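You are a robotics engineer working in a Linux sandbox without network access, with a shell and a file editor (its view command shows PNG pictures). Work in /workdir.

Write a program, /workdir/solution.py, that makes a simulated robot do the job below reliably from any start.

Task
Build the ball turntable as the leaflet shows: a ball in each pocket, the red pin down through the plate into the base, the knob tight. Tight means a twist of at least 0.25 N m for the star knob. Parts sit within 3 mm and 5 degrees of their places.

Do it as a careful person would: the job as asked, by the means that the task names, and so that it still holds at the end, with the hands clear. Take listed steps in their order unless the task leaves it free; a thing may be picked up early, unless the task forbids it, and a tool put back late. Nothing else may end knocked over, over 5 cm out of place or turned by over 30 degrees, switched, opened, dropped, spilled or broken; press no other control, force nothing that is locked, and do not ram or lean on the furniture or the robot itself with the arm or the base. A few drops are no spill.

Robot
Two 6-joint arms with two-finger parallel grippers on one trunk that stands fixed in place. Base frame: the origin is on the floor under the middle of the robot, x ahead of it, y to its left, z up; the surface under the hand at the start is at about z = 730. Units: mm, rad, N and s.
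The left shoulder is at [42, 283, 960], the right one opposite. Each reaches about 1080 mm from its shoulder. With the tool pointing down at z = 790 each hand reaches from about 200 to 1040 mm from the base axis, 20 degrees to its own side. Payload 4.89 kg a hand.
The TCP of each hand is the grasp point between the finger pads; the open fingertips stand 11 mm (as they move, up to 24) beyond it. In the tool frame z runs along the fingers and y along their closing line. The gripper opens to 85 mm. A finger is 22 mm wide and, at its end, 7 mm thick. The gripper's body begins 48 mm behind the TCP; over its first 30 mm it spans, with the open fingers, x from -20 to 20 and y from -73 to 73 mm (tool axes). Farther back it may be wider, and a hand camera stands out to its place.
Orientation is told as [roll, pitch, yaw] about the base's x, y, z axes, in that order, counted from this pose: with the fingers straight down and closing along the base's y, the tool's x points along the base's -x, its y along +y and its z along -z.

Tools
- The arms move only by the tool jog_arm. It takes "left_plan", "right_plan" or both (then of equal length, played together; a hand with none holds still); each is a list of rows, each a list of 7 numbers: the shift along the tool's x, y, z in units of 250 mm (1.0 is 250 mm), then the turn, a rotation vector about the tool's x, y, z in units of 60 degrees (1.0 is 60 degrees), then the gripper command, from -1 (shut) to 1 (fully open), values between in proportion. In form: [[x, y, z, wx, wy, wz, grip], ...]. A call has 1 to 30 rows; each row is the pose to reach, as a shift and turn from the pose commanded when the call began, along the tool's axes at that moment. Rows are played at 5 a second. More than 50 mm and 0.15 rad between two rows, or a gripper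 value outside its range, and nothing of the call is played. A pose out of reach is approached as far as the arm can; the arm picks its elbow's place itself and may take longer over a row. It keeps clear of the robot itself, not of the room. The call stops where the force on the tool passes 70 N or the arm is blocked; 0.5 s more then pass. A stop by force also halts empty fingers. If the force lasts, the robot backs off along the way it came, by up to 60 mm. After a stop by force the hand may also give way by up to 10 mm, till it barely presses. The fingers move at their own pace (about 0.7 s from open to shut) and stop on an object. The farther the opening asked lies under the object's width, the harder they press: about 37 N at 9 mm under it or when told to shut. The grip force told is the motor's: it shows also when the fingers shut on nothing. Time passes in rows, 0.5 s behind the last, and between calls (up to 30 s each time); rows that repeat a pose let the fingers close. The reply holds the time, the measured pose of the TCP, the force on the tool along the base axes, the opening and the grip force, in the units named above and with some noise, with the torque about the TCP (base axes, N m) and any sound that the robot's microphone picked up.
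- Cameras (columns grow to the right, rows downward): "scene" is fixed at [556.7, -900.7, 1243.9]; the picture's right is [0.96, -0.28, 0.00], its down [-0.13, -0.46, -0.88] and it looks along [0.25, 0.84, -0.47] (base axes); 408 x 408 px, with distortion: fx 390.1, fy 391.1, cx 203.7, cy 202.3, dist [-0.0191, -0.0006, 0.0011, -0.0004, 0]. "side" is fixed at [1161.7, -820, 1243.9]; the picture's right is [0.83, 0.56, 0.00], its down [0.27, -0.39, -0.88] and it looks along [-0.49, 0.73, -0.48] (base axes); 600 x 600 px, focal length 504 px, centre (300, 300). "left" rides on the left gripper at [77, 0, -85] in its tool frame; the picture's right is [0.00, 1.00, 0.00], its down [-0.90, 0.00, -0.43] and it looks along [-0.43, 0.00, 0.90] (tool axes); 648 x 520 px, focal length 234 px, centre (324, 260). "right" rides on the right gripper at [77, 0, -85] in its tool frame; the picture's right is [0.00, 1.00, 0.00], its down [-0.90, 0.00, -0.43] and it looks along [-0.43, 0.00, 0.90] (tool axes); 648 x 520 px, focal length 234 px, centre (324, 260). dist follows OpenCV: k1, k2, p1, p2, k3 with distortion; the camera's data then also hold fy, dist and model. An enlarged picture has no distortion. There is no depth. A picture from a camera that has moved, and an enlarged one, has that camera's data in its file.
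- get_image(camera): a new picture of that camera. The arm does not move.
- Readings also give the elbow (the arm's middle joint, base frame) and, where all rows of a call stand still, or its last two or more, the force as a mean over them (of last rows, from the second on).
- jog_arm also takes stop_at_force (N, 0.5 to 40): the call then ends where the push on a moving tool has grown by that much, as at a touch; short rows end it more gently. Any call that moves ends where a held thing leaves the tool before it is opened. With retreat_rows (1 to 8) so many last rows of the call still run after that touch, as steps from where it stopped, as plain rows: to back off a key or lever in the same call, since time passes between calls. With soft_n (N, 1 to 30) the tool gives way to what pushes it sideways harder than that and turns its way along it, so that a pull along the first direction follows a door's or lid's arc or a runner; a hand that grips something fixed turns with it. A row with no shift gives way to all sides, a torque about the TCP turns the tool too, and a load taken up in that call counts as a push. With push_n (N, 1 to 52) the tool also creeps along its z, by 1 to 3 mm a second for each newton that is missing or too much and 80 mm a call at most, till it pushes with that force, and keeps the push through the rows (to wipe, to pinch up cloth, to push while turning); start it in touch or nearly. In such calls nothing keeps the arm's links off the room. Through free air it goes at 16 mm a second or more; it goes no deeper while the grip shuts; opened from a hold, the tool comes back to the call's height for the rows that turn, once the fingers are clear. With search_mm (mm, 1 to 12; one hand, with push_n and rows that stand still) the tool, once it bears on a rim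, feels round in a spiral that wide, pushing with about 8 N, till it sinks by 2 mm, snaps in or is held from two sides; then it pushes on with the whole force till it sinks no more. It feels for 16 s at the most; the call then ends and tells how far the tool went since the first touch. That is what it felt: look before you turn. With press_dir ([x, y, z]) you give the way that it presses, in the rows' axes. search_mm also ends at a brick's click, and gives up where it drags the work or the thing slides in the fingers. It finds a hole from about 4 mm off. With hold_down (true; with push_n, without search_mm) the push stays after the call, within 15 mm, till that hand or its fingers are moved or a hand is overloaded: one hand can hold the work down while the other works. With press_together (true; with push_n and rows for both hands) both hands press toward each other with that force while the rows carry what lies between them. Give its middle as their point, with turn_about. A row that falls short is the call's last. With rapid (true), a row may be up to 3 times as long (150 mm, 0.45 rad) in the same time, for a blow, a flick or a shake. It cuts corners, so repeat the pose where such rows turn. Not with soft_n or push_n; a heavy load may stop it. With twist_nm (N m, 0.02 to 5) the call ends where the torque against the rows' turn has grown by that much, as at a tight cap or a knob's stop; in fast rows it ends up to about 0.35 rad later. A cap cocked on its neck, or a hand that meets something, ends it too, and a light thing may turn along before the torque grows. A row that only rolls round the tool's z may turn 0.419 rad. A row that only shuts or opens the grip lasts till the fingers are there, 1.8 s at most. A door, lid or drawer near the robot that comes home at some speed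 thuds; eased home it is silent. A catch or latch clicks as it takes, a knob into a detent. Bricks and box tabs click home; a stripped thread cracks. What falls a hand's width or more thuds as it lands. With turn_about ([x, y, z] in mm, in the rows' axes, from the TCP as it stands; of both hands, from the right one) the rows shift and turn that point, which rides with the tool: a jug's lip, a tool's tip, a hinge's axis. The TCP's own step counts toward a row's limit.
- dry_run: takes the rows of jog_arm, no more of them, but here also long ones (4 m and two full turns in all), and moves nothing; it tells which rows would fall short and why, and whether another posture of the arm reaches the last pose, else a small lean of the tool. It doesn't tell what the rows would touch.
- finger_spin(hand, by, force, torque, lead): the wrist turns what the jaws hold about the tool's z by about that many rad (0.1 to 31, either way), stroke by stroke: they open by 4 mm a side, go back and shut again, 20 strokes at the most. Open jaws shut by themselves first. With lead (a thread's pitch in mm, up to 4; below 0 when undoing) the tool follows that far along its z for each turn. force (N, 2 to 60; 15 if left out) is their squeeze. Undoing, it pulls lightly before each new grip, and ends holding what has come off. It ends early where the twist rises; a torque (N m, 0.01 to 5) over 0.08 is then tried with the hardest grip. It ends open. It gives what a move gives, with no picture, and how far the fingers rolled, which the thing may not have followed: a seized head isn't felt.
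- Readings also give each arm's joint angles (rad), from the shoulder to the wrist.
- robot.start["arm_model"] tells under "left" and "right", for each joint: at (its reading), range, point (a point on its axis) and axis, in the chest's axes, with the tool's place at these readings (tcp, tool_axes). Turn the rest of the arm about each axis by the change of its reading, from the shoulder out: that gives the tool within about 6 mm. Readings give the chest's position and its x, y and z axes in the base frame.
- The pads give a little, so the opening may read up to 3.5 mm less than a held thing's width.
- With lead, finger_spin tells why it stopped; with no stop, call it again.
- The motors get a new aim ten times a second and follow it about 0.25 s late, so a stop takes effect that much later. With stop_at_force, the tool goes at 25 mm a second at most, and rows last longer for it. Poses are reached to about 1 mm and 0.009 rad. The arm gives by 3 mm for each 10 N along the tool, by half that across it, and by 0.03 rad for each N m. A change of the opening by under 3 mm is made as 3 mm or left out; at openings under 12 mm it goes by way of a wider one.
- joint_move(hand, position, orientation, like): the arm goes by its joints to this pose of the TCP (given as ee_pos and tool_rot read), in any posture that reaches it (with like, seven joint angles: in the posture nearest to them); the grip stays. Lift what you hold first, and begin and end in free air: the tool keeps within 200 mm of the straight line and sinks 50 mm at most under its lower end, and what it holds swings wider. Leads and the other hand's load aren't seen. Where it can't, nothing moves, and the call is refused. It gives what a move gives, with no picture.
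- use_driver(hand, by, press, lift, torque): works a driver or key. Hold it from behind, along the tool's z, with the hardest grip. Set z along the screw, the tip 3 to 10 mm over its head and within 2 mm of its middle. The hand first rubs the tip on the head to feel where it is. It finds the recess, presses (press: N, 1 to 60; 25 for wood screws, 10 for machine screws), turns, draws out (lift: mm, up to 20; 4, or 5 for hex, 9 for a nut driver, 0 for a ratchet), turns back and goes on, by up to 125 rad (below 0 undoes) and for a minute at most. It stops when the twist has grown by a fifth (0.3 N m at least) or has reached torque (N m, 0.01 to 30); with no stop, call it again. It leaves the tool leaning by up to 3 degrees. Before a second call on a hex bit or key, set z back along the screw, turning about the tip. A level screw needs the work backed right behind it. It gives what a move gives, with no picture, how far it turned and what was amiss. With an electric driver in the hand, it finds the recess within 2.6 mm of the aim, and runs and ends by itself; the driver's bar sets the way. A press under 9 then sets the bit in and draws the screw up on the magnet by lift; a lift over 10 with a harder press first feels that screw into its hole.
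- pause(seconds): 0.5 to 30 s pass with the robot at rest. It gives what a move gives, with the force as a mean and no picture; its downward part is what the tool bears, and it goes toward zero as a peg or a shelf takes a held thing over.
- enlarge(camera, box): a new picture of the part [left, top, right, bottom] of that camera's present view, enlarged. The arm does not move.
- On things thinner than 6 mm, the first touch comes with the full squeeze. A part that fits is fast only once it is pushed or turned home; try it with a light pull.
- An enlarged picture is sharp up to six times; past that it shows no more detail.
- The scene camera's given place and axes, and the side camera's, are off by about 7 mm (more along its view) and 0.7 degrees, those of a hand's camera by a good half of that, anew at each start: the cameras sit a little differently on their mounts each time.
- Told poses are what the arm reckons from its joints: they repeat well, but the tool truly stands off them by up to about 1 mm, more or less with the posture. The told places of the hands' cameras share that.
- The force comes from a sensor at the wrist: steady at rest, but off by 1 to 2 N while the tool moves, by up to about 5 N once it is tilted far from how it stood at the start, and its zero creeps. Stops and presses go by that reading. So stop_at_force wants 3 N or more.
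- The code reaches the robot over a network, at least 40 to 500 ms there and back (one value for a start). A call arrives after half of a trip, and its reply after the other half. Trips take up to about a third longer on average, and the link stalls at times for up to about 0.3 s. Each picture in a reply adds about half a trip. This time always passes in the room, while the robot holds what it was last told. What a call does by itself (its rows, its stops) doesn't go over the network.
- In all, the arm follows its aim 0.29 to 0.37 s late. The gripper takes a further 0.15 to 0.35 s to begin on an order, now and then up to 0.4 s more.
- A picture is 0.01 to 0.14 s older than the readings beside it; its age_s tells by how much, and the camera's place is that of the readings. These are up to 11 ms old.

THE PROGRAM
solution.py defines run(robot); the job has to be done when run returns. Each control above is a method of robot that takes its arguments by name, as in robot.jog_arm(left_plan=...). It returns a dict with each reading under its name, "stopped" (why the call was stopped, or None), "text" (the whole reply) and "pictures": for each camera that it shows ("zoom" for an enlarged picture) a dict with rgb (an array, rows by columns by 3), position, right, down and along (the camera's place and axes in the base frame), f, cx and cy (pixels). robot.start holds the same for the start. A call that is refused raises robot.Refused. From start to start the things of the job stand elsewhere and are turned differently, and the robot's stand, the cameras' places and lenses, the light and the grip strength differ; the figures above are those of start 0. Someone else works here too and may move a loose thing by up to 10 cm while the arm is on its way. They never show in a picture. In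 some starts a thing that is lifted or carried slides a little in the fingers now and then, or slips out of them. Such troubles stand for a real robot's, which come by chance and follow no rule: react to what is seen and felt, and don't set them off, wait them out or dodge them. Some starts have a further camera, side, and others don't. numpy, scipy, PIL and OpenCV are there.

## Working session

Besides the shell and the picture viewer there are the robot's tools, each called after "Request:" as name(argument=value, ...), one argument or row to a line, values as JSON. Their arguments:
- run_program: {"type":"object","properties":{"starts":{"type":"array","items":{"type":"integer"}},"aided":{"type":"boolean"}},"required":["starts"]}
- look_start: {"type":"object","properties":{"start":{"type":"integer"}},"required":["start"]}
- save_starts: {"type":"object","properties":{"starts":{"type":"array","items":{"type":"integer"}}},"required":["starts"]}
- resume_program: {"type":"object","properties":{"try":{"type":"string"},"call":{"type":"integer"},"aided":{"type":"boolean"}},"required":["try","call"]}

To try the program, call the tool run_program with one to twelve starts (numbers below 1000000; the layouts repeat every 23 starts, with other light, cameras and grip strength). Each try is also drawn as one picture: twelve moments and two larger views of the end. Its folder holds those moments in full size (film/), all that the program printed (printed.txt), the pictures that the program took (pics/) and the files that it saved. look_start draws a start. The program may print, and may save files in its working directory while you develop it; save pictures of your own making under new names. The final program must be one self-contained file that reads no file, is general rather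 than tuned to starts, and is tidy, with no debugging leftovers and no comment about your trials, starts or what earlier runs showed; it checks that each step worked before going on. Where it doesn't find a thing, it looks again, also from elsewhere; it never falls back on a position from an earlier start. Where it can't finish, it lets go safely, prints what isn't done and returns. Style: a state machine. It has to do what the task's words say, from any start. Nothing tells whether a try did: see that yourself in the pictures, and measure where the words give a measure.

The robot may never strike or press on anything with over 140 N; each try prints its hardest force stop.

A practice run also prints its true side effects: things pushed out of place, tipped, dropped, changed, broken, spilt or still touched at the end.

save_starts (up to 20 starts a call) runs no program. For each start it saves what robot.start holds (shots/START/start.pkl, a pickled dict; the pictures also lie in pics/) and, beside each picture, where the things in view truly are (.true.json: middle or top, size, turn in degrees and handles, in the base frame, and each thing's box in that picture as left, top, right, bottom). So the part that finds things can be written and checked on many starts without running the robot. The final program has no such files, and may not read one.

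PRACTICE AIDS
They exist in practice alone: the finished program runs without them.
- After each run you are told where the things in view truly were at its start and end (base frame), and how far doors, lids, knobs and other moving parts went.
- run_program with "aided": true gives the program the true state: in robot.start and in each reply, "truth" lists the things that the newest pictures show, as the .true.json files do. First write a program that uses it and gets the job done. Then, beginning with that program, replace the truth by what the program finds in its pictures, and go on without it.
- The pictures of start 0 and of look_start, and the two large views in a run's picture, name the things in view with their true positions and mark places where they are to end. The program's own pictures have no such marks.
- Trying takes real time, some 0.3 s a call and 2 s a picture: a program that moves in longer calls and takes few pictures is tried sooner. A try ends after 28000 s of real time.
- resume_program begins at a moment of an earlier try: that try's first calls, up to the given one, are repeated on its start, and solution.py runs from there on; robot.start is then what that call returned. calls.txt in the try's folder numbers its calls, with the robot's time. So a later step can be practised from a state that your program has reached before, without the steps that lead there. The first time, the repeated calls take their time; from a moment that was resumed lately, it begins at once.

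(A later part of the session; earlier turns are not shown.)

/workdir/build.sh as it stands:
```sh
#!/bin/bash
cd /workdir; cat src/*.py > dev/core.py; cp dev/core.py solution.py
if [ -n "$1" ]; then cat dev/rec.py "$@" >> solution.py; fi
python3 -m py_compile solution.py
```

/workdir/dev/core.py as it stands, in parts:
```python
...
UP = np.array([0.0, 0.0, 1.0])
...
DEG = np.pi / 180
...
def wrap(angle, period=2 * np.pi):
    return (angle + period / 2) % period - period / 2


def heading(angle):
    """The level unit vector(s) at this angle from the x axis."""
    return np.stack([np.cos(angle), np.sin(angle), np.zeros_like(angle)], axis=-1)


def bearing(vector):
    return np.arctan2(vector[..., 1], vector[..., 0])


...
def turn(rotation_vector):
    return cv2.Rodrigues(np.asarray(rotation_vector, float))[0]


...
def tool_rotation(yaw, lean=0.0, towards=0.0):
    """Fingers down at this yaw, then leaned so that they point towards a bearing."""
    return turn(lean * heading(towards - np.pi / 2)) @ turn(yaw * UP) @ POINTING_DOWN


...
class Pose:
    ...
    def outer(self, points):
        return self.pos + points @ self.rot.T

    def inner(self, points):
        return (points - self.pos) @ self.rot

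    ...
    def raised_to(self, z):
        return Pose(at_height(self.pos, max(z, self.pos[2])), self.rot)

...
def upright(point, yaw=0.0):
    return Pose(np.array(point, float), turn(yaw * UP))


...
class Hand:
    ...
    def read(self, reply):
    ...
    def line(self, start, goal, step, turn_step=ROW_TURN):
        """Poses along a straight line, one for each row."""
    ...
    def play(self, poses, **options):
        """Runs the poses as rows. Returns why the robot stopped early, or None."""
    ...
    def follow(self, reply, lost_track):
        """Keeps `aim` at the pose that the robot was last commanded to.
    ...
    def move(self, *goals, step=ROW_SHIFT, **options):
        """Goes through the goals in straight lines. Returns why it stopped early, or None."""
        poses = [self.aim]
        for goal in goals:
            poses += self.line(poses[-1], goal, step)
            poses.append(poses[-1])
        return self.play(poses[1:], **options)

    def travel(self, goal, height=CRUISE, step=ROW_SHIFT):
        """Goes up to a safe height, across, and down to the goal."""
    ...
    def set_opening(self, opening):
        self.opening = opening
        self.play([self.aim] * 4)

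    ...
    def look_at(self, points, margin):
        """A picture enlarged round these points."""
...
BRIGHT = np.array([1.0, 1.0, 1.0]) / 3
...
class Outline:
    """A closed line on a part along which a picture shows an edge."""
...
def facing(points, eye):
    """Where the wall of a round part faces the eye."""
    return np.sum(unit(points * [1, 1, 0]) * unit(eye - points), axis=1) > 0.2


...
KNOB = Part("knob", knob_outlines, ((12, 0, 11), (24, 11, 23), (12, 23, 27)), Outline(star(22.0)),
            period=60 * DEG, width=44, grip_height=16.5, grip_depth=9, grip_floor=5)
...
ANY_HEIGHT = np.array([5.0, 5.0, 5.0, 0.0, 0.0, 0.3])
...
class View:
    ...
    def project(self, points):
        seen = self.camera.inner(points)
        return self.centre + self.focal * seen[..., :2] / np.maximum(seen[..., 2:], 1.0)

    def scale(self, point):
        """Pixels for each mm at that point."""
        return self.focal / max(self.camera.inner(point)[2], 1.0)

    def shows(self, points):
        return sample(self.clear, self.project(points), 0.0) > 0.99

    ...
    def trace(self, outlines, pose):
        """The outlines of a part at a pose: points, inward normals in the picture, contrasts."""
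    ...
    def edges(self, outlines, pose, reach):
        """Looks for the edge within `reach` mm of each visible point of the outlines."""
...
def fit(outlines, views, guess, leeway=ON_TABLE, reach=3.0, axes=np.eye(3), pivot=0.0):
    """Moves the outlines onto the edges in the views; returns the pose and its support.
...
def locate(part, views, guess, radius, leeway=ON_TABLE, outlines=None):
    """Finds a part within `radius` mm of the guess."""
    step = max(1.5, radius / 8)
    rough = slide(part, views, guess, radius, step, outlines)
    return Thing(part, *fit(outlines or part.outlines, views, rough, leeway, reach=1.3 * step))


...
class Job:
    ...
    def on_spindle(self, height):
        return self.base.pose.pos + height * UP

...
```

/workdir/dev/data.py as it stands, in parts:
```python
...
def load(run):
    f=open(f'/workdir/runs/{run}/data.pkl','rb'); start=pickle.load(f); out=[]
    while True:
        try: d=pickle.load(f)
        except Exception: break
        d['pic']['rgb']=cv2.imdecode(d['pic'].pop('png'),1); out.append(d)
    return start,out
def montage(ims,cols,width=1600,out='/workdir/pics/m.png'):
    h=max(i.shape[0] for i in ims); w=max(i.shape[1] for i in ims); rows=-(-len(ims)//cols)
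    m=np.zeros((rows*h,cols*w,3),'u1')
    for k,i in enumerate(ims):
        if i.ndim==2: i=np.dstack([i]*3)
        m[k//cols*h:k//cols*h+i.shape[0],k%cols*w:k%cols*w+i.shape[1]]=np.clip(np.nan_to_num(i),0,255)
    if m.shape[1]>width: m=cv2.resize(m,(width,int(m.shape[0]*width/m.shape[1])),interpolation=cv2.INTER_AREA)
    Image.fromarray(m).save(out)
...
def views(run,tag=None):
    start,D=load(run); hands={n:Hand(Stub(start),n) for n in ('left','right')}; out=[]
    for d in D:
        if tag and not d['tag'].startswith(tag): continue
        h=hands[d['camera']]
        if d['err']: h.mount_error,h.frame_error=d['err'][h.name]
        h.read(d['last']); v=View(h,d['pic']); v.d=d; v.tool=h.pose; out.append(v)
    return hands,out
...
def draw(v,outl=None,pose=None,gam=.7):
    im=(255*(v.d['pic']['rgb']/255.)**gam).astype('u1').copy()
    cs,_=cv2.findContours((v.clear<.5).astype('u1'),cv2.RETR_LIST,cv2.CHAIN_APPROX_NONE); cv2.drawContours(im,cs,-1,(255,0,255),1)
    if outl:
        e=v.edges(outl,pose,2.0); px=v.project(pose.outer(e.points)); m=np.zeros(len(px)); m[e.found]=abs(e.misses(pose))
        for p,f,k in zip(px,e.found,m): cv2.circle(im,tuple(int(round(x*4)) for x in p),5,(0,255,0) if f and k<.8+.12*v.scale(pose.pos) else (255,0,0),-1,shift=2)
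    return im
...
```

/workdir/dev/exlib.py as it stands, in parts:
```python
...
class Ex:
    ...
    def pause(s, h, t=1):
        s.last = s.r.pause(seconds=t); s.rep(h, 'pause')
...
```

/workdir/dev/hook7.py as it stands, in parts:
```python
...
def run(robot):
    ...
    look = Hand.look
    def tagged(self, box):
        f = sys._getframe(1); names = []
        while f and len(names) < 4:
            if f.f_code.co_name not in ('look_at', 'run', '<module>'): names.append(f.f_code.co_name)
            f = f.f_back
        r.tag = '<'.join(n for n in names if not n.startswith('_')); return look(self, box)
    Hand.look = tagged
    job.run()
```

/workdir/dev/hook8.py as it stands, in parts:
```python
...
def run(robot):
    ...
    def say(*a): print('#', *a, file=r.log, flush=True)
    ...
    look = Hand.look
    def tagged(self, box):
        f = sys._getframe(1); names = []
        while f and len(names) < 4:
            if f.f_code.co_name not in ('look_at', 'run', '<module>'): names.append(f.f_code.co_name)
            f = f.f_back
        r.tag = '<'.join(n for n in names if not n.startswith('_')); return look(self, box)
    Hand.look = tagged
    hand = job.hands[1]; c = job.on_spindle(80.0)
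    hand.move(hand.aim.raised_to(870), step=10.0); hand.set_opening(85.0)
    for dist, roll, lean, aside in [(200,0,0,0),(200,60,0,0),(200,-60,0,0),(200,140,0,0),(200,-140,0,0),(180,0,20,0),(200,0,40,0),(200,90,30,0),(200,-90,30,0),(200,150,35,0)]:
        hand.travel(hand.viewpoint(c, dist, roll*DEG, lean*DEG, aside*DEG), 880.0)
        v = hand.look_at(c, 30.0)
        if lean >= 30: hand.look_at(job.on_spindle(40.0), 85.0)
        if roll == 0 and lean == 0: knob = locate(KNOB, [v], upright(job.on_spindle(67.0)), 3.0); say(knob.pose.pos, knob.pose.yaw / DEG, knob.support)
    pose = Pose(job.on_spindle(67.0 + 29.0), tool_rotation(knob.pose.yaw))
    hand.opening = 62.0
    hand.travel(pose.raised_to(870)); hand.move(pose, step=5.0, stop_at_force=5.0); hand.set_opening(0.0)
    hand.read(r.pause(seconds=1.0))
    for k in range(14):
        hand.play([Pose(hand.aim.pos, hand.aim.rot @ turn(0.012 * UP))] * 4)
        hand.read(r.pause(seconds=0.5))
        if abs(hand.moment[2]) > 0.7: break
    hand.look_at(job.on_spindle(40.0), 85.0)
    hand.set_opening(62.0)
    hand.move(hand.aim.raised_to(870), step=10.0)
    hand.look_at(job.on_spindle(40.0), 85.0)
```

Request:
resume_program(
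  try="008_start0",
  call=267,
  aided=true,
)

```text
start 0: the program ran to its end; ended at 916 s after 69 calls; force stops 0; side effects: none; picture: runs/009_start0/film.png
truly, at the start (base frame, mm): ball cage middle [707.0, 87.0, 739.0], turned 8.0 degrees; steel ball middle [599.0, -295.0, 740.0], turned -1.0 degrees; steel ball middle [706.0, -27.0, 740.0], turned 142.0 degrees; steel ball middle [781.0, -413.0, 740.0], turned -150.0 degrees; steel ball middle [632.0, -116.0, 740.0], turned 65.0 degrees; steel ball middle [660.0, -158.0, 740.0], turned -80.0 degrees; steel ball middle [763.0, -458.0, 740.0], turned 72.0 degrees; steel ball middle [929.0, -398.0, 740.0], turned -89.0 degrees; steel ball middle [845.0, -378.0, 740.0], turned -158.0 degrees; turntable plate middle [879.0, 107.0, 742.0], turned 79.0 degrees; thrust washer middle [978.0, -214.0, 748.0], turned 19.0 degrees; index pin middle [947.0, -331.0, 759.0], turned 84.0 degrees; star knob middle [997.0, -59.0, 743.0], turned -117.0 degrees; ball holder middle [770.0, -268.0, 735.0], turned -90.0 degrees; turntable base middle [850.0, -92.0, 768.0], turned -90.0 degrees
truly, at the end (base frame, mm): ball cage middle [851.0, -93.0, 759.0], turned -84.0 degrees; turntable plate middle [850.0, -93.0, 781.0], turned -94.0 degrees; thrust washer middle [851.0, -93.0, 795.0], turned 80.0 degrees; index pin middle [786.0, -89.0, 770.0], turned 95.0 degrees; star knob middle [851.0, -93.0, 810.0], turned -32.0 degrees; turntable base middle [851.0, -93.0, 768.0], turned -91.0 degrees; ball holder middle [770.0, -268.0, 735.0], turned -90.0 degrees; pin block middle [988.0, -242.0, 745.0], turned -71.0 degrees; turntable leaflet middle [1163.0, -136.0, 863.0], turned -89.0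 degrees
```

```bash
cd /workdir && cut -c1-220 runs/009_start0/log.txt | sed 's/jog_arm //; s/_plan//' | grep -v "^[0-9]* [0-9.]* {'right': 4}" | tail -24; grep '^#' runs/009_start0/log.txt; cd dev; python3 - <<'E'
from data import *
start,D=load('009_start0')
montage([(255*(d['pic']['rgb']/255.)**.6) for d in D],4,1600)
E
```

```text
29 849.5 {'right': 12} [792.2, -105.7, 890.2] [-0.333, 0.522, 2.768] F [-0.9, 0.4, -0.5] M [0.01, -0.21, -0.02] w 85.1 0.1 
30 enlarge {'camera': 'right', 'box': [269, 202, 377, 289]}  [43s]
31 enlarge {'camera': 'right', 'box': [230, 168, 439, 335]}  [44s]
32 855.5 {'right': 20} [838.3, -95.3, 872.8] [-0.045, -0.115, 0.609] F [-1.4, -0.2, 0.0] M [0.05, -0.23, 0.02] w 62.4 0.1 
33 857.6 {'right': 6} [849.5, -93.0, 868.5] [0.0, 0.002, 0.047] F [-1.5, 0.3, -0.4] M [-0.03, -0.24, 0.02] w 62.4 0.0 
34 860.6 {'right': 10, 'stop_at_force': 5.0} [849.4, -93.2, 824.5] [0.0, 0.002, 0.047] F [-1.4, -0.5, -0.1] M [0.1, -0.24, 0.04] w 62.4 0.1 
36 864.8 pause {'seconds': 1.0} [849.4, -93.0, 824.2] [0.002, 0.003, 0.049] F [-1.0, 5.1, 0.0] M [-0.77, -0.37, 0.18] w 44.8 36.9 
38 867.9 pause {'seconds': 0.5} [849.4, -92.9, 824.0] [0.0, 0.005, 0.04] F [-0.9, -1.7, -0.7] M [-0.79, -0.2, 0.02] w 44.8 36.3 
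40 871.1 pause {'seconds': 0.5} [849.6, -93.0, 824.1] [0.0, 0.004, 0.026] F [-0.9, 6.6, -0.5] M [-0.35, -0.28, 0.14] w 44.8 36.4 
42 874.2 pause {'seconds': 0.5} [849.7, -93.0, 824.1] [-0.002, 0.005, 0.014] F [-1.9, 1.9, -0.1] M [0.82, -0.05, 0.07] w 44.8 36.8 
44 877.2 pause {'seconds': 0.5} [849.7, -92.9, 823.9] [-0.004, 0.0, 0.005] F [-0.3, -1.4, -0.5] M [-0.83, -0.14, 0.08] w 44.8 37.0 
46 880.4 pause {'seconds': 0.5} [849.8, -92.9, 823.8] [-0.005, 0.002, -0.013] F [-1.5, -4.8, -0.5] M [-0.08, -0.13, 0.0] w 44.8 36.7 
48 883.4 pause {'seconds': 0.5} [849.9, -93.0, 823.8] [-0.003, 0.005, -0.021] F [-1.1, -0.3, -0.2] M [1.13, -0.17, -0.11] w 44.8 36.8 
50 886.5 pause {'seconds': 0.5} [850.0, -93.0, 823.7] [-0.002, 0.001, -0.033] F [-0.5, 3.1, -0.5] M [-0.79, -0.25, 0.23] w 44.8 36.4 
52 889.6 pause {'seconds': 0.5} [850.1, -93.0, 823.6] [0.0, 0.005, -0.045] F [0.1, 5.9, -0.1] M [-0.33, -0.27, 0.23] w 44.8 36.7 
54 892.7 pause {'seconds': 0.5} [850.3, -92.8, 823.4] [0.0, 0.004, -0.059] F [0.0, 5.7, -0.2] M [-0.62, -0.27, 0.26] w 44.8 36.0 
56 896.7 pause {'seconds': 0.5} [850.5, -92.8, 823.5] [-0.004, 0.005, -0.068] F [1.9, 0.2, -2.5] M [-0.88, -0.22, 0.09] w 44.8 36.8 
58 899.8 pause {'seconds': 0.5} [850.5, -93.0, 823.9] [-0.003, 0.005, -0.087] F [1.4, -5.7, -1.3] M [0.61, -0.19, -0.09] w 44.8 36.9 
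60 903.0 pause {'seconds': 0.5} [850.7, -93.3, 824.3] [0.0, 0.005, -0.096] F [1.1, 2.6, -2.4] M [-0.86, -0.25, 0.16] w 44.8 36.1 
62 906.1 pause {'seconds': 0.5} [850.6, -93.4, 824.4] [-0.001, 0.0, -0.108] F [2.2, -5.4, -1.0] M [0.64, -0.2, -0.06] w 44.8 36.5 
64 909.2 pause {'seconds': 0.5} [850.5, -93.4, 824.3] [-0.003, 0.002, -0.119] F [1.2, -3.4, -0.2] M [-0.49, -0.16, 0.05] w 44.8 36.2 
65 enlarge {'camera': 'right', 'box': [169, 147, 480, 397]}  [291s]
67 914.9 {'right': 6} [849.3, -93.1, 868.9] [-0.002, 0.002, -0.119] F [-1.1, 0.3, -0.6] M [-0.02, -0.18, 0.01] w 62.1 0.0 
68 enlarge {'camera': 'right', 'box': [200, 149, 448, 348]}  [301s]
# [850.5 -92.6 797. ] 2.70651762227866 0.7816091954022989
```

View /workdir/pics/m.png

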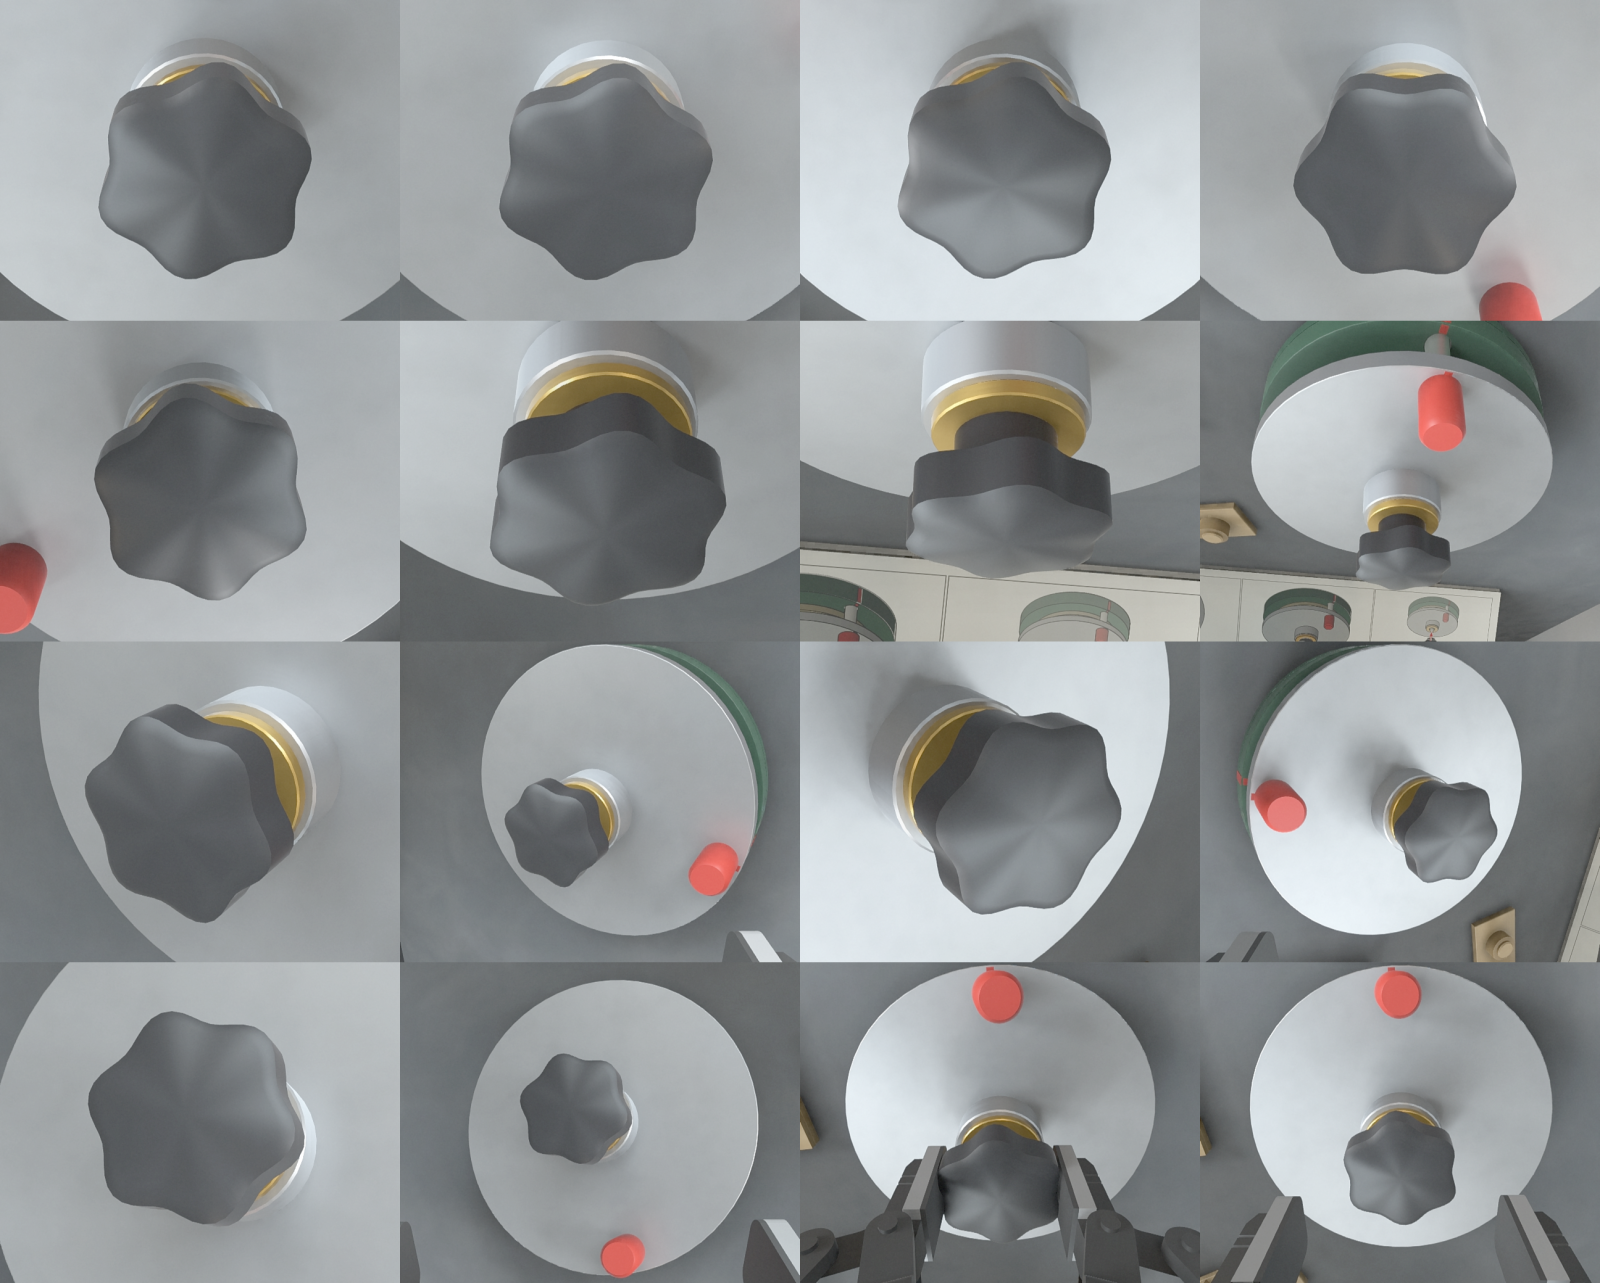

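```bash
cd /workdir && python3 - <<'E'
h=open('dev/hook7.py').read()
h=h.replace("    job.run()\n","""    hand = job.hands[1]; c = job.on_spindle(80.0)
    def state():
        r.enlarge(camera='right', box=[200, 150, 440, 400])
        return [(t['name'][-5:], t['centre'], t['yaw'], t['tilt']) for t in r.truth if t['name'] in ('star knob', 'turntable base', 'index pin', 'turntable plate')]
    hand.move(hand.aim.raised_to(860), step=10.0); hand.opening = 62.0
    hand.travel(Pose(job.on_spindle(130.0), tool_rotation(2.3)))
    v = hand.look_at(c, 30.0); knob = locate(KNOB, [v], upright(job.on_spindle(68.0)), 3.0); say(knob.pose.pos, knob.pose.yaw / DEG, knob.support)
    yaw = 2.3 + wrap(knob.pose.yaw - 2.3, 60 * DEG)
    pose = Pose(job.on_spindle(68.0 + 29.0), tool_rotation(yaw))
    hand.move(pose.raised_to(850)); hand.move(pose, step=5.0, stop_at_force=5.0); hand.set_opening(42.0)
    def mean(n):
        R = [r.pause(seconds=0.5) for _ in range(n)]; hand.read(R[-1])
        M = np.array([x['right_moment'] for x in R]); F = np.array([x['right_ft_force'] for x in R])
        return M, F
    fine = False; total = 0
    for k in range(60):
        M, F = mean(4 if fine or k == 0 else 1)
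        say(k, round(total, 2), 'yaw', round(bearing(-hand.pose.rot[:, 0]) / DEG, 1), 'Mz', [float(m) for m in M[:, 2]], 'Mx', [float(m) for m in M[:, 0]], 'F', F.mean(0), hand.width, hand.grip_force, state() if fine or k % 4 == 0 else '')
        if M[:, 2].mean() > 0.6 or total > 4.2: break
        fine = fine or M[:, 2].mean() > 0.09 or total > 2.0
        step = 0.06 if fine else 0.25; total += step
        goal = Pose(pose.pos - total / 2 / np.pi * 1.5 * UP, pose.rot @ turn(total * UP))
        hand.play(hand.line(hand.aim, goal, 5.0, 0.1))
    hand.set_opening(62.0)
    hand.move(hand.aim.raised_to(870), step=10.0)
    say(state())
""")
open('dev/hook8.py','w').write(h)
E
./build.sh dev/hook8.py
```

```text
(no output)
```

Request:
resume_program(
  try="008_start0",
  call=265,
  aided=true,
)

```text
start 0: the program ran to its end; ended at 1081 s after 256 calls; force stops 0; side effects: none; picture: runs/010_start0/film.png
truly, at the start (base frame, mm): ball cage middle [707.0, 87.0, 739.0], turned 8.0 degrees; steel ball middle [599.0, -295.0, 740.0], turned -1.0 degrees; steel ball middle [706.0, -27.0, 740.0], turned 142.0 degrees; steel ball middle [781.0, -413.0, 740.0], turned -150.0 degrees; steel ball middle [632.0, -116.0, 740.0], turned 65.0 degrees; steel ball middle [660.0, -158.0, 740.0], turned -80.0 degrees; steel ball middle [763.0, -458.0, 740.0], turned 72.0 degrees; steel ball middle [929.0, -398.0, 740.0], turned -89.0 degrees; steel ball middle [845.0, -378.0, 740.0], turned -158.0 degrees; turntable plate middle [879.0, 107.0, 742.0], turned 79.0 degrees; thrust washer middle [978.0, -214.0, 748.0], turned 19.0 degrees; index pin middle [947.0, -331.0, 759.0], turned 84.0 degrees; star knob middle [997.0, -59.0, 743.0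], turned -117.0 degrees; ball holder middle [770.0, -268.0, 735.0], turned -90.0 degrees; turntable base middle [850.0, -92.0, 768.0], turned -90.0 degrees
truly, at the end (base frame, mm): ball cage middle [850.0, -93.0, 759.0], turned -85.0 degrees; turntable plate middle [850.0, -93.0, 781.0], turned -95.0 degrees; thrust washer middle [850.0, -92.0, 795.0], turned 79.0 degrees; index pin middle [786.0, -88.0, 771.0], turned 95.0 degrees; star knob middle [850.0, -93.0, 810.0], turned -47.0 degrees; turntable base middle [850.0, -93.0, 768.0], turned -91.0 degrees; ball holder middle [770.0, -268.0, 735.0], turned -90.0 degrees; pin block middle [988.0, -242.0, 745.0], turned -71.0 degrees; turntable leaflet middle [1163.0, -136.0, 863.0], turned -89.0 degrees
```

```bash
cd /workdir && grep '^#' runs/010_start0/log.txt | sed "s/\.0\b//g; s/'//g; s/, /,/g" | cut -c1-260
```

```text
# [848.5 -92.  798. ] 39.702998816306796 0.5054945054945055
# 0 0 yaw 159.7 Mz [0.03,0.04,0.02,0.03] Mx [0.06,0.09,0.06,0.12] F [-1.5 -0.2  0.9] 44.8 18.1 [(plate,[850,-93,781],-90,0),(x pin,[786,-93,770],98,0),( knob,[850,-93,811],130,0),( base,[850,-93,768],-90,0)]
# 1 0.25 yaw 145.3 Mz [0.04] Mx [0.04] F [-1.2  0.   0.3] 44.8 18.3 
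# 2 0.5 yaw 131 Mz [0.04] Mx [0.04] F [-0.7  0.   0.4] 44.8 17.9 
# 3 0.75 yaw 116.6 Mz [0.04] Mx [-0.02] F [-1.5  0.5  0.5] 44.8 18.1 
# 4 1 yaw 102.4 Mz [0.04] Mx [0.03] F [-0.9  0.1  0.6] 44.8 17.8 [(plate,[850,-93,781],-90,0),(x pin,[786,-93,770],98,0),( knob,[850,-93,810],72,0),( base,[850,-93,768],-90,0)]
# 5 1.25 yaw 88.4 Mz [0.04] Mx [0.05] F [-0.9 -0.1  0.1] 44.8 18.1 
# 6 1.5 yaw 73.7 Mz [0.07] Mx [0.05] F [-0.9 -0.1  3. ] 44.8 17.4 
# 7 1.75 yaw 59.5 Mz [0.08] Mx [-0.02] F [-1.1  0.2  2.7] 44.8 17.3 
# 8 2 yaw 45.1 Mz [0.12] Mx [0.07] F [-0.8 -0.3  3. ] 44.8 17.7 [(plate,[850,-93,781],-92,0),(x pin,[785,-92,770],97,0),( knob,[850,-93,810],15,0),( base,[850,-93,768],-90,0)]
# 9 2.06 yaw 41.8 Mz [0.12,0.1,0.1,0.09] Mx [0.03,0.01,-0.02,-0.01] F [-0.7  0.3  2.9] 44.8 18.1 [(plate,[850,-93,781],-92,0),(x pin,[785,-92,770],97,1),( knob,[850,-93,810],12,0),( base,[850,-93,768],-90,0)]
# 10 2.12 yaw 38.4 Mz [0.14,0.12,0.1,0.1] Mx [0.05,0.03,0.04,0.02] F [-1.  -0.1  2.8] 44.8 17.6 [(plate,[850,-93,781],-92,0),(x pin,[785,-91,770],97,2),( knob,[850,-93,810],8,0),( base,[850,-93,768],-90,0)]
# 11 2.18 yaw 35.1 Mz [0.14,0.12,0.11,0.1] Mx [0.06,-0.01,0.01,0.05] F [-0.9  0.   2.6] 44.8 17.1 [(plate,[850,-93,781],-92,0),(x pin,[785,-91,770],97,3),( knob,[850,-93,810],5,0),( base,[850,-93,768],-90,0)]
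# 12 2.24 yaw 31.6 Mz [0.16,0.14,0.12,0.1] Mx [-0.03,-0.01,-0.02,-0.03] F [-1.   0.3  2.7] 44.8 17.6 [(plate,[850,-93,781],-93,0),(x pin,[785,-91,770],96,4),( knob,[850,-93,810],2,0),( base,[850,-93,768],-90,0)]
# 13 2.3 yaw 27.9 Mz [0.17,0.13,0.13,0.12] Mx [0.06,0.04,0.05,0.01] F [-0.8 -0.1  3.2] 44.8 17.9 [(plate,[850,-93,781],-93,0),(x pin,[785,-90,770],96,5),( knob,[850,-93,810],-2,0),( base,[850,-93,768],-90,0)]
# 14 2.36 yaw 24.6 Mz [0.02,0.13,0.1,-0.04] Mx [0.38,-0.3,-0.42,0.38] F [-1.3  0.3  2. ] 44.8 17.9 [(plate,[850,-93,781],-93,0),(x pin,[785,-90,770],96,6),( knob,[850,-93,810],-5,0),( base,[850,-93,768],-90,0)]
# 15 2.42 yaw 20.9 Mz [0.06,0.07,0.03,-0.06] Mx [-0.03,0.22,-0.3,0.5] F [-1.1 -0.8 -0.2] 44.8 18.1 [(plate,[850,-93,781],-93,0),(x pin,[785,-90,770],96,7),( knob,[850,-93,810],-8,0),( base,[850,-93,768],-90,0)]
# 16 2.48 yaw 17.7 Mz [0.15,-0.04,-0.05,0.04] Mx [-0.4,0.34,0.5,-0.35] F [-1.  -1.2 -0.4] 44.8 17.5 [(plate,[850,-93,781],-94,0),(x pin,[785,-89,771],95,8),( knob,[850,-93,810],-11,0),( base,[850,-93,768],-90,0)]
# 17 2.54 yaw 14.3 Mz [0.09,0.09,-0.05,0.12] Mx [0.15,-0.26,0.53,-0.51] F [-1.5 -1.  -0.3] 44.8 17.7 [(plate,[850,-93,781],-94,0),(x pin,[785,-89,771],96,8),( knob,[850,-93,810],-14,0),( base,[850,-93,768],-90,0)]
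# 18 2.6 yaw 10.8 Mz [0,0.05,-0.04,-0.08] Mx [0.42,-0.04,0.55,0.43] F [-1.1 -1.8 -0.5] 44.8 16.7 [(plate,[850,-93,781],-94,0),(x pin,[785,-89,771],96,8),( knob,[850,-93,810],-16,0),( base,[850,-93,768],-90,0)]
# 19 2.66 yaw 7.3 Mz [0.21,0.14,0.16,-0.06] Mx [-0.27,-0.4,-0.17,0.45] F [-1.8  0.6  1.2] 44.8 17 [(plate,[850,-93,781],-94,0),(x pin,[786,-89,771],96,8),( knob,[850,-93,810],-19,0),( base,[850,-93,768],-90,0)]
# 20 2.72 yaw 3.6 Mz [0.18,0,0.18,0.12] Mx [-0.01,0.18,-0.21,0.2] F [-2.2 -0.1 -0.3] 44.5 17.8 [(plate,[850,-93,781],-94,0),(x pin,[786,-89,771],96,8),( knob,[850,-93,810],-19,0),( base,[850,-93,768],-90,0)]
# 21 2.78 yaw -0.1 Mz [0.21,0.08,0,0.01] Mx [-0.19,-0.42,-0.29,0.47] F [-1.6 -0.6 -0.2] 44.2 17.6 [(plate,[850,-93,781],-94,0),(x pin,[786,-89,771],96,7),( knob,[850,-93,810],-19,0),( base,[850,-93,768],-90,0)]
# 22 2.84 yaw -3.4 Mz [0.02,0.02,0.04,-0.01] Mx [-0.28,0,-0.05,0.57] F [-1.4  1.1  0.4] 43.5 1.8 [(plate,[850,-93,781],-94,0),(x pin,[786,-89,771],96,8),( knob,[850,-93,810],-20,0),( base,[850,-93,768],-90,0)]
# 23 2.9 yaw -5.8 Mz [0.03,0.03,0.05,0.05] Mx [0.01,0.06,0.07,-0.03] F [-1.7  0.1 -0.2] 43.5 2.3 [(plate,[850,-93,781],-94,0),(x pin,[786,-89,771],96,7),( knob,[850,-93,810],-20,0),( base,[850,-93,768],-90,0)]
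# 24 2.96 yaw -9.9 Mz [0.2,0.11,0.15,0.16] Mx [0.11,0.39,0.19,0.16] F [-1.4  1.  -0.6] 44.2 17.6 [(plate,[850,-93,781],-94,0),(x pin,[786,-89,771],96,8),( knob,[850,-93,810],-20,0),( base,[850,-93,768],-90,0)]
# 25 3.02 yaw -13.3 Mz [0.27,0.24,0.21,0.19] Mx [0.17,0.17,0.21,0.18] F [ 3.1  2.  -0.1] 44.2 17.7 [(plate,[850,-93,781],-94,0),(x pin,[786,-89,771],96,8),( knob,[850,-93,810],-24,0),( base,[850,-93,768],-90,0)]
# 26 3.08 yaw -16.7 Mz [0.32,0.28,0.23,0.19] Mx [-0.15,0.14,0.24,0.23] F [2.4 2.3 0.2] 44.2 17.8 [(plate,[850,-93,781],-94,0),(x pin,[785,-89,771],96,8),( knob,[850,-93,810],-27,0),( base,[850,-93,768],-90,0)]
# 27 3.14 yaw -20 Mz [0.35,0.31,0.3,0.26] Mx [0.02,0.01,-0.05,0] F [ 1.8 -0.   0. ] 44.2 17.6 [(plate,[850,-93,781],-94,0),(x pin,[785,-89,771],96,9),( knob,[850,-93,810],-30,0),( base,[850,-93,768],-90,0)]
# 28 3.2 yaw -23.6 Mz [0.39,0.34,0.3,0.29] Mx [0.11,0.08,0.06,0.04] F [ 5.6  2.  -0.2] 44.2 18.2 [(plate,[850,-93,781],-94,0),(x pin,[785,-89,771],96,9),( knob,[850,-93,810],-33,0),( base,[850,-93,768],-90,0)]
# 29 3.26 yaw -27.1 Mz [0.43,0.36,0.36,0.32] Mx [-0.03,-0.01,0.01,0.01] F [2.7 2.6 0.2] 44.5 19.1 [(plate,[850,-93,781],-94,0),(x pin,[785,-89,771],96,9),( knob,[850,-93,810],-35,0),( base,[850,-93,768],-90,0)]
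# 30 3.32 yaw -30.8 Mz [0.43,0.35,0.35,0.31] Mx [0.02,-0.1,-0.04,0.07] F [-2.6  3.5 -3. ] 44.5 19.2 [(plate,[850,-93,781],-95,0),(x pin,[785,-88,771],96,9),( knob,[850,-93,810],-38,0),( base,[850,-93,768],-90,0)]
# 31 3.38 yaw -34.2 Mz [0.46,0.42,0.37,0.34] Mx [0.02,-0.03,0.06,-0.05] F [ 0.3  3.2 -3.6] 44.8 20.2 [(plate,[850,-93,781],-95,0),(x pin,[785,-88,771],95,9),( knob,[850,-93,810],-39,0),( base,[850,-93,768],-90,0)]
# 32 3.44 yaw -37.7 Mz [0.46,0.38,0.35,0.35] Mx [-0.02,-0.17,-0.1,-0.02] F [-3.5  3.6 -1.8] 44.8 20 [(plate,[850,-93,781],-95,0),(x pin,[785,-88,771],95,9),( knob,[850,-93,810],-40,0),( base,[850,-93,768],-90,0)]
# 33 3.5 yaw -41.3 Mz [0.43,0.39,0.36,0.33] Mx [-0.04,-0.03,0.11,0] F [-1.2  3.  -2.4] 44.8 20.5 [(plate,[850,-93,781],-95,0),(x pin,[785,-88,771],95,9),( knob,[850,-93,810],-41,0),( base,[850,-93,768],-91,0)]
# 34 3.56 yaw -45 Mz [0.39,0.27,0.24,0.13] Mx [-0.25,-0.39,0.18,0.33] F [ 0.2 -0.2 -2.6] 44.8 20.3 [(plate,[850,-93,781],-95,0),(x pin,[785,-88,771],95,9),( knob,[850,-93,810],-42,0),( base,[850,-93,768],-91,0)]
# 35 3.62 yaw -48.4 Mz [0.29,0.27,0.19,0.14] Mx [-0.24,-0.2,0.03,0.08] F [ 1.2  2.3 -2.6] 44.5 19.4 [(plate,[850,-93,781],-95,0),(x pin,[785,-89,771],96,9),( knob,[850,-93,810],-42,0),( base,[850,-93,768],-91,0)]
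# 36 3.68 yaw -51.9 Mz [0.32,0.25,0.18,0.16] Mx [-0.05,-0.01,-0.11,0.21] F [-1.2  4.  -2.5] 44.2 18.6 [(plate,[850,-93,781],-95,0),(x pin,[785,-89,771],96,8),( knob,[850,-93,810],-42,0),( base,[850,-93,768],-91,0)]
# 37 3.74 yaw -55.4 Mz [0.04,0,0.08,-0.02] Mx [-0.57,0.02,-0.41,-0.42] F [ 1.7  2.5 -1.1] 43.5 34.6 [(plate,[850,-93,781],-94,0),(x pin,[785,-89,771],96,8),( knob,[850,-93,810],-42,0),( base,[850,-93,768],-91,0)]
# 38 3.8 yaw -58 Mz [0.02,0.03,0.04,0.02] Mx [0.03,0.03,-0.05,0] F [-1.3  0.3 -0.2] 43.5 3.9 [(plate,[850,-93,781],-94,0),(x pin,[785,-89,771],95,8),( knob,[850,-93,810],-42,0),( base,[850,-93,768],-91,0)]
# 39 3.86 yaw -61.1 Mz [0.05,0.13,0.15,0.11] Mx [0.09,-0.03,-0.03,0.08] F [-0.7 -0.1  2.2] 44.2 17 [(plate,[850,-93,781],-94,0),(x pin,[785,-89,771],95,8),( knob,[850,-93,810],-43,0),( base,[850,-93,768],-91,0)]
# 40 3.92 yaw -64.5 Mz [0.5,0.41,0.39,0.31] Mx [0.04,-0.11,-0.02,-0.09] F [-2.4 -3.   4.5] 44.5 17.6 [(plate,[850,-93,781],-95,0),(x pin,[785,-88,771],95,9),( knob,[850,-93,810],-44,0),( base,[850,-93,768],-91,0)]
# 41 3.98 yaw -67.8 Mz [0.49,0.37,0.3,0.3] Mx [-0.07,-0.1,-0.04,0.03] F [-4.  -2.8  4.5] 44.5 18.6 [(plate,[850,-93,781],-95,0),(x pin,[785,-88,771],95,9),( knob,[850,-93,810],-45,0),( base,[850,-93,768],-91,0)]
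# 42 4.04 yaw -72.8 Mz [0.47,0.38,0.33,0.28] Mx [0,-0.13,-0.08,-0.03] F [-4.1 -5.2  3.6] 44.8 19.6 [(plate,[850,-93,781],-95,0),(x pin,[785,-88,771],95,9),( knob,[850,-93,810],-45,0),( base,[850,-93,768],-91,0)]
# 43 4.1 yaw -76.1 Mz [0.45,0.37,0.3,0.18] Mx [0,-0.01,-0.06,-0.17] F [-6.7 -2.9  3.6] 44.8 19.5 [(plate,[850,-93,781],-95,0),(x pin,[786,-88,771],95,9),( knob,[850,-93,810],-46,0),( base,[850,-93,768],-91,0)]
# 44 4.16 yaw -79.7 Mz [0.3,0.3,0.25,0.17] Mx [-0.15,-0.15,-0.08,-0.02] F [-3.5 -5.   1.7] 44.8 19.4 [(plate,[850,-93,781],-95,0),(x pin,[786,-88,771],95,9),( knob,[850,-93,810],-46,0),( base,[850,-93,768],-91,0)]
# 45 4.22 yaw -83.3 Mz [0.35,0.27,0.18,0.11] Mx [-0.06,-0.09,-0.11,-0.25] F [-6.4 -2.2  2.4] 44.5 19 [(plate,[850,-93,781],-95,0),(x pin,[786,-88,771],95,8),( knob,[850,-93,810],-47,0),( base,[850,-93,768],-91,0)]
# [(plate,[850,-93,781],-95,0),(x pin,[786,-88,771],95,8),( knob,[850,-93,810],-47,0),( base,[850,-93,768],-91,0)]
```

```bash
cd /workdir && python3 - <<'E'
h=open('dev/hook7.py').read()
h=h.replace("    job.run()\n","""    hand = job.hands[1]; c = job.on_spindle(80.0)
    def state():
        r.enlarge(camera='right', box=[200, 150, 440, 400])
        return [(t['name'][-5:], t['centre'], t['yaw'], t['tilt']) for t in r.truth if t['name'] in ('star knob', 'turntable base', 'index pin', 'turntable plate')]
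    for torque in (0.45, 0.45, 0.6, 0.8, 1.0):
        reply = r.finger_spin(hand='right', by=6.0, force=15.0, torque=torque, lead=1.5); hand.follow(reply, True)
        say(torque, reply['t'], reply['stopped'], reply.get('fingers rolled'), reply.get('strokes'), hand.pose.pos, state())
    print([k for k in reply if not k.startswith(('left', 'right'))])
""")
open('dev/hook8.py','w').write(h)
E
./build.sh dev/hook8.py
```

```text
(no output)
```

Request:
resume_program(
  try="008_start0",
  call=265,
  aided=true,
)

```text
start 0: the program ran to its end; ended at 844 s after 11 calls; force stops 0; side effects: none; picture: runs/011_start0/film.png
truly, at the start (base frame, mm): ball cage middle [707.0, 87.0, 739.0], turned 8.0 degrees; steel ball middle [599.0, -295.0, 740.0], turned -1.0 degrees; steel ball middle [706.0, -27.0, 740.0], turned 142.0 degrees; steel ball middle [781.0, -413.0, 740.0], turned -150.0 degrees; steel ball middle [632.0, -116.0, 740.0], turned 65.0 degrees; steel ball middle [660.0, -158.0, 740.0], turned -80.0 degrees; steel ball middle [763.0, -458.0, 740.0], turned 72.0 degrees; steel ball middle [929.0, -398.0, 740.0], turned -89.0 degrees; steel ball middle [845.0, -378.0, 740.0], turned -158.0 degrees; turntable plate middle [879.0, 107.0, 742.0], turned 79.0 degrees; thrust washer middle [978.0, -214.0, 748.0], turned 19.0 degrees; index pin middle [947.0, -331.0, 759.0], turned 84.0 degrees; star knob middle [997.0, -59.0, 743.0], turned -117.0 degrees; ball holder middle [770.0, -268.0, 735.0], turned -90.0 degrees; turntable base middle [850.0, -92.0, 768.0], turned -90.0 degrees
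truly, at the end (base frame, mm): ball cage middle [850.0, -93.0, 759.0], turned -83.0 degrees; turntable plate middle [850.0, -93.0, 781.0], turned -91.0 degrees; thrust washer middle [850.0, -92.0, 795.0], turned 83.0 degrees; index pin middle [785.0, -92.0, 769.0], turned 98.0 degrees; star knob middle [850.0, -93.0, 810.0], turned -58.0 degrees; turntable base middle [850.0, -93.0, 768.0], turned -90.0 degrees; ball holder middle [770.0, -268.0, 735.0], turned -90.0 degrees; pin block middle [988.0, -242.0, 745.0], turned -71.0 degrees; turntable leaflet middle [1163.0, -136.0, 863.0], turned -89.0 degrees
['stopped', 'text', 't', 'chest position', 'chest axes', 'fingers rolled', 'strokes', 'truth', 'pictures']
```

```bash
cd /workdir && d=$(ls -d runs/* | tail -1); echo $d; grep '^#\|finger_spin' $d/log.txt | sed "s/\.0\b//g; s/'//g; s/, /,/g" | cut -c1-380
```

```text
runs/011_start0
1 785.1 finger_spin {hand: right,by: 6,force: 15,torque: 0.45,lead: 1.5} [850,-92.4,830] [-0.007,-0.004,-1.142] F [-1.1,0.3,0.4] M [0,-0.19,0.01] w 65.6 0 the twist at the wrist rose to the torque asked for fingers rolled: 2.269 strokes: 3 stopped: the twist at the wrist rose to the torque asked for
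# 0.45 785.1 the twist at the wrist rose to the torque asked for 2.269 3 [850.  -92.4 831.1] [(plate,[850,-93,781],-88,0),(x pin,[785,-94,770],101,4),( knob,[850,-93,810],-35,0),( base,[850,-93,768],-90,0)]
3 799.4 finger_spin {hand: right,by: 6,force: 15,torque: 0.45,lead: 1.5} [850,-92.6,830.3] [-0.009,-0.005,-1.274] F [-1.5,-0.1,0.3] M [0.03,-0.24,0.01] w 65.6 0.1 the twist at the wrist rose to the torque asked for fingers rolled: 0 strokes: 2 stopped: the twist at the wrist rose to the torque asked for
# 0.45 799.4 the twist at the wrist rose to the torque asked for 0 2 [850.  -92.6 831.4] [(plate,[850,-93,781],-91,0),(x pin,[785,-92,770],98,1),( knob,[850,-93,810],-43,0),( base,[850,-93,768],-90,0)]
5 813.4 finger_spin {hand: right,by: 6,force: 15,torque: 0.6,lead: 1.5} [850,-92.4,830.4] [-0.01,-0.005,-1.4] F [-1,0,0] M [0.03,-0.17,0.02] w 66.6 0 the twist at the wrist rose to the torque asked for fingers rolled: 0 strokes: 2 stopped: the twist at the wrist rose to the torque asked for
# 0.6 813.4 the twist at the wrist rose to the torque asked for 0 2 [850.  -92.4 831.5] [(plate,[850,-93,781],-92,0),(x pin,[785,-91,770],97,3),( knob,[850,-93,810],-50,0),( base,[850,-93,768],-90,0)]
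7 828.1 finger_spin {hand: right,by: 6,force: 15,torque: 0.8,lead: 1.5} [850.1,-92.2,830.5] [-0.009,-0.002,-1.576] F [-1.7,0.2,-0.1] M [0.01,-0.26,0.03] w 66.6 0 the twist at the wrist rose to the torque asked for fingers rolled: 0.105 strokes: 2 stopped: the twist at the wrist rose to the torque asked for
# 0.8 828.1 the twist at the wrist rose to the torque asked for 0.105 2 [850.1 -92.2 831.6] [(plate,[850,-93,781],-90,0),(x pin,[785,-93,769],99,0),( knob,[850,-93,810],-48,0),( base,[850,-93,768],-90,0)]
9 843 finger_spin {hand: right,by: 6,force: 15,torque: 1,lead: 1.5} [850.2,-91.9,830.5] [-0.006,0.002,-1.821] F [-1.4,0.4,-0.2] M [-0.03,-0.23,0.02] w 64.3 0.1 the twist at the wrist rose to the torque asked for fingers rolled: 0.209 strokes: 2 stopped: the twist at the wrist rose to the torque asked for
# 1 843 the twist at the wrist rose to the torque asked for 0.209 2 [850.2 -91.9 831.6] [(plate,[850,-93,781],-91,0),(x pin,[785,-92,769],98,0),( knob,[850,-93,810],-58,0),( base,[850,-93,768],-90,0)]
```

```bash
cd /workdir
cd dev && cat > t_k2.py <<'E'
from data import *
import core
hands,V=views('009_start0')
for v in V: v.focal*=1
V=V[:13]
wide=[v for v in V if v.scale(np.array([850,-93,800.]))<4]; close=[v for v in V if v not in wide]
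P,s=fit(plate_outlines,wide,upright([850,-93,769]),ANY_HEIGHT*[1,1,1,0,0,0]); print('plate',P.pos,s)
def outl(p):
    def st(z,dr=0):
        a=np.linspace(0,2*np.pi,72,endpoint=False)
        return (p[0]+dr+p[1]*np.cos(6*a)+p[2]*np.cos(12*a))[:,None]*heading(a)+z*UP
    def f(eye):
        sk=st(p[4]); top=st(p[3],p[5])
        return [Outline(top),Outline(sk,-BRIGHT,facing(sk,eye))]
    return f
p=np.array([22.3,1.6,0,22,11,0,850,-93,0.047])
pose=lambda p: upright([p[6],p[7],797],p[8])
for reach in (2.5,1.5,1,0.7):
    E=[]
    for v in close:
        o=outl(p); pts,n,c=v.trace(o,pose(p)); vis=v.shows(pose(p).outer(pts)); e=v.edges(o,pose(p),reach)
        keep=facing(o(pose(p).inner(v.camera.pos))[1].points,pose(p).inner(v.camera.pos)); E.append((e,keep,vis))
    def res(q):
        out=[]
        for e,keep,vis in E:
            L=outl(q)(np.zeros(3)); pts=np.vstack([L[0].points,L[1].points[keep]])[vis]
            out.append(np.sum((e.view.project(pose(q).outer(pts))-e.places)*e.normals,1)[e.found]/e.view.scale(pose(q).pos))
        return np.concatenate(out)
    r=least_squares(res,p,loss='cauchy',f_scale=.15); p=r.x; print(p,np.median(abs(r.fun)))
for v in close:
    t=locate(type(KNOB)('k',outl(p),KNOB.profile,KNOB.cue,KNOB.period),[v],upright([850,-93,797]),3.0); t0=locate(KNOB,[v],upright([850,-93,797]),3.0); print(t.pose.pos,round(t.support,2),t0.pose.pos,round(t0.support,2))
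montage([draw(v,outl(p),pose(p)) for v in close[3:9]],3,1500)
E
python3 t_k2.py
```

```text
plate [849.06 -93.33 768.85] 0.7388535031847133
[ 22.15   1.65   0.02  24.47  13.69  -0.12 849.62 -93.13   0.05] 0.13637184383433268
[ 22.13   1.71   0.02  24.5   13.73  -0.1  849.62 -93.15   0.05] 0.08985002587784811
[ 22.11   1.71   0.02  24.51  13.71  -0.08 849.62 -93.16   0.05] 0.08819670310061745
[ 22.1    1.71   0.02  24.51  13.69  -0.07 849.62 -93.16   0.05] 0.08568999080388083
[849.46 -92.86 797.  ] 0.86 [850.48 -92.64 797.  ] 0.77
[849.65 -93.26 797.  ] 0.94 [849.96 -92.23 797.  ] 0.93
[849.66 -93.05 797.  ] 0.72 [850.38 -93.85 797.  ] 0.68
[849.64 -93.13 797.  ] 0.85 [848.69 -92.65 797.  ] 0.75
[849.59 -93.17 797.  ] 0.86 [848.95 -94.02 797.  ] 0.79
[849.86 -93.07 797.  ] 0.87 [852.09 -92.58 797.  ] 0.53
[849.66 -93.32 797.  ] 0.57 [854.33 -92.36 797.  ] 0.48
[849.56 -93.19 797.  ] 0.87 [850.76 -91.64 797.  ] 0.79
[849.47 -93.38 797.  ] 0.85 [851.22 -94.22 797.  ] 0.81
[849.65 -93.02 797.  ] 0.85 [850.25 -92.32 797.  ] 0.79
```

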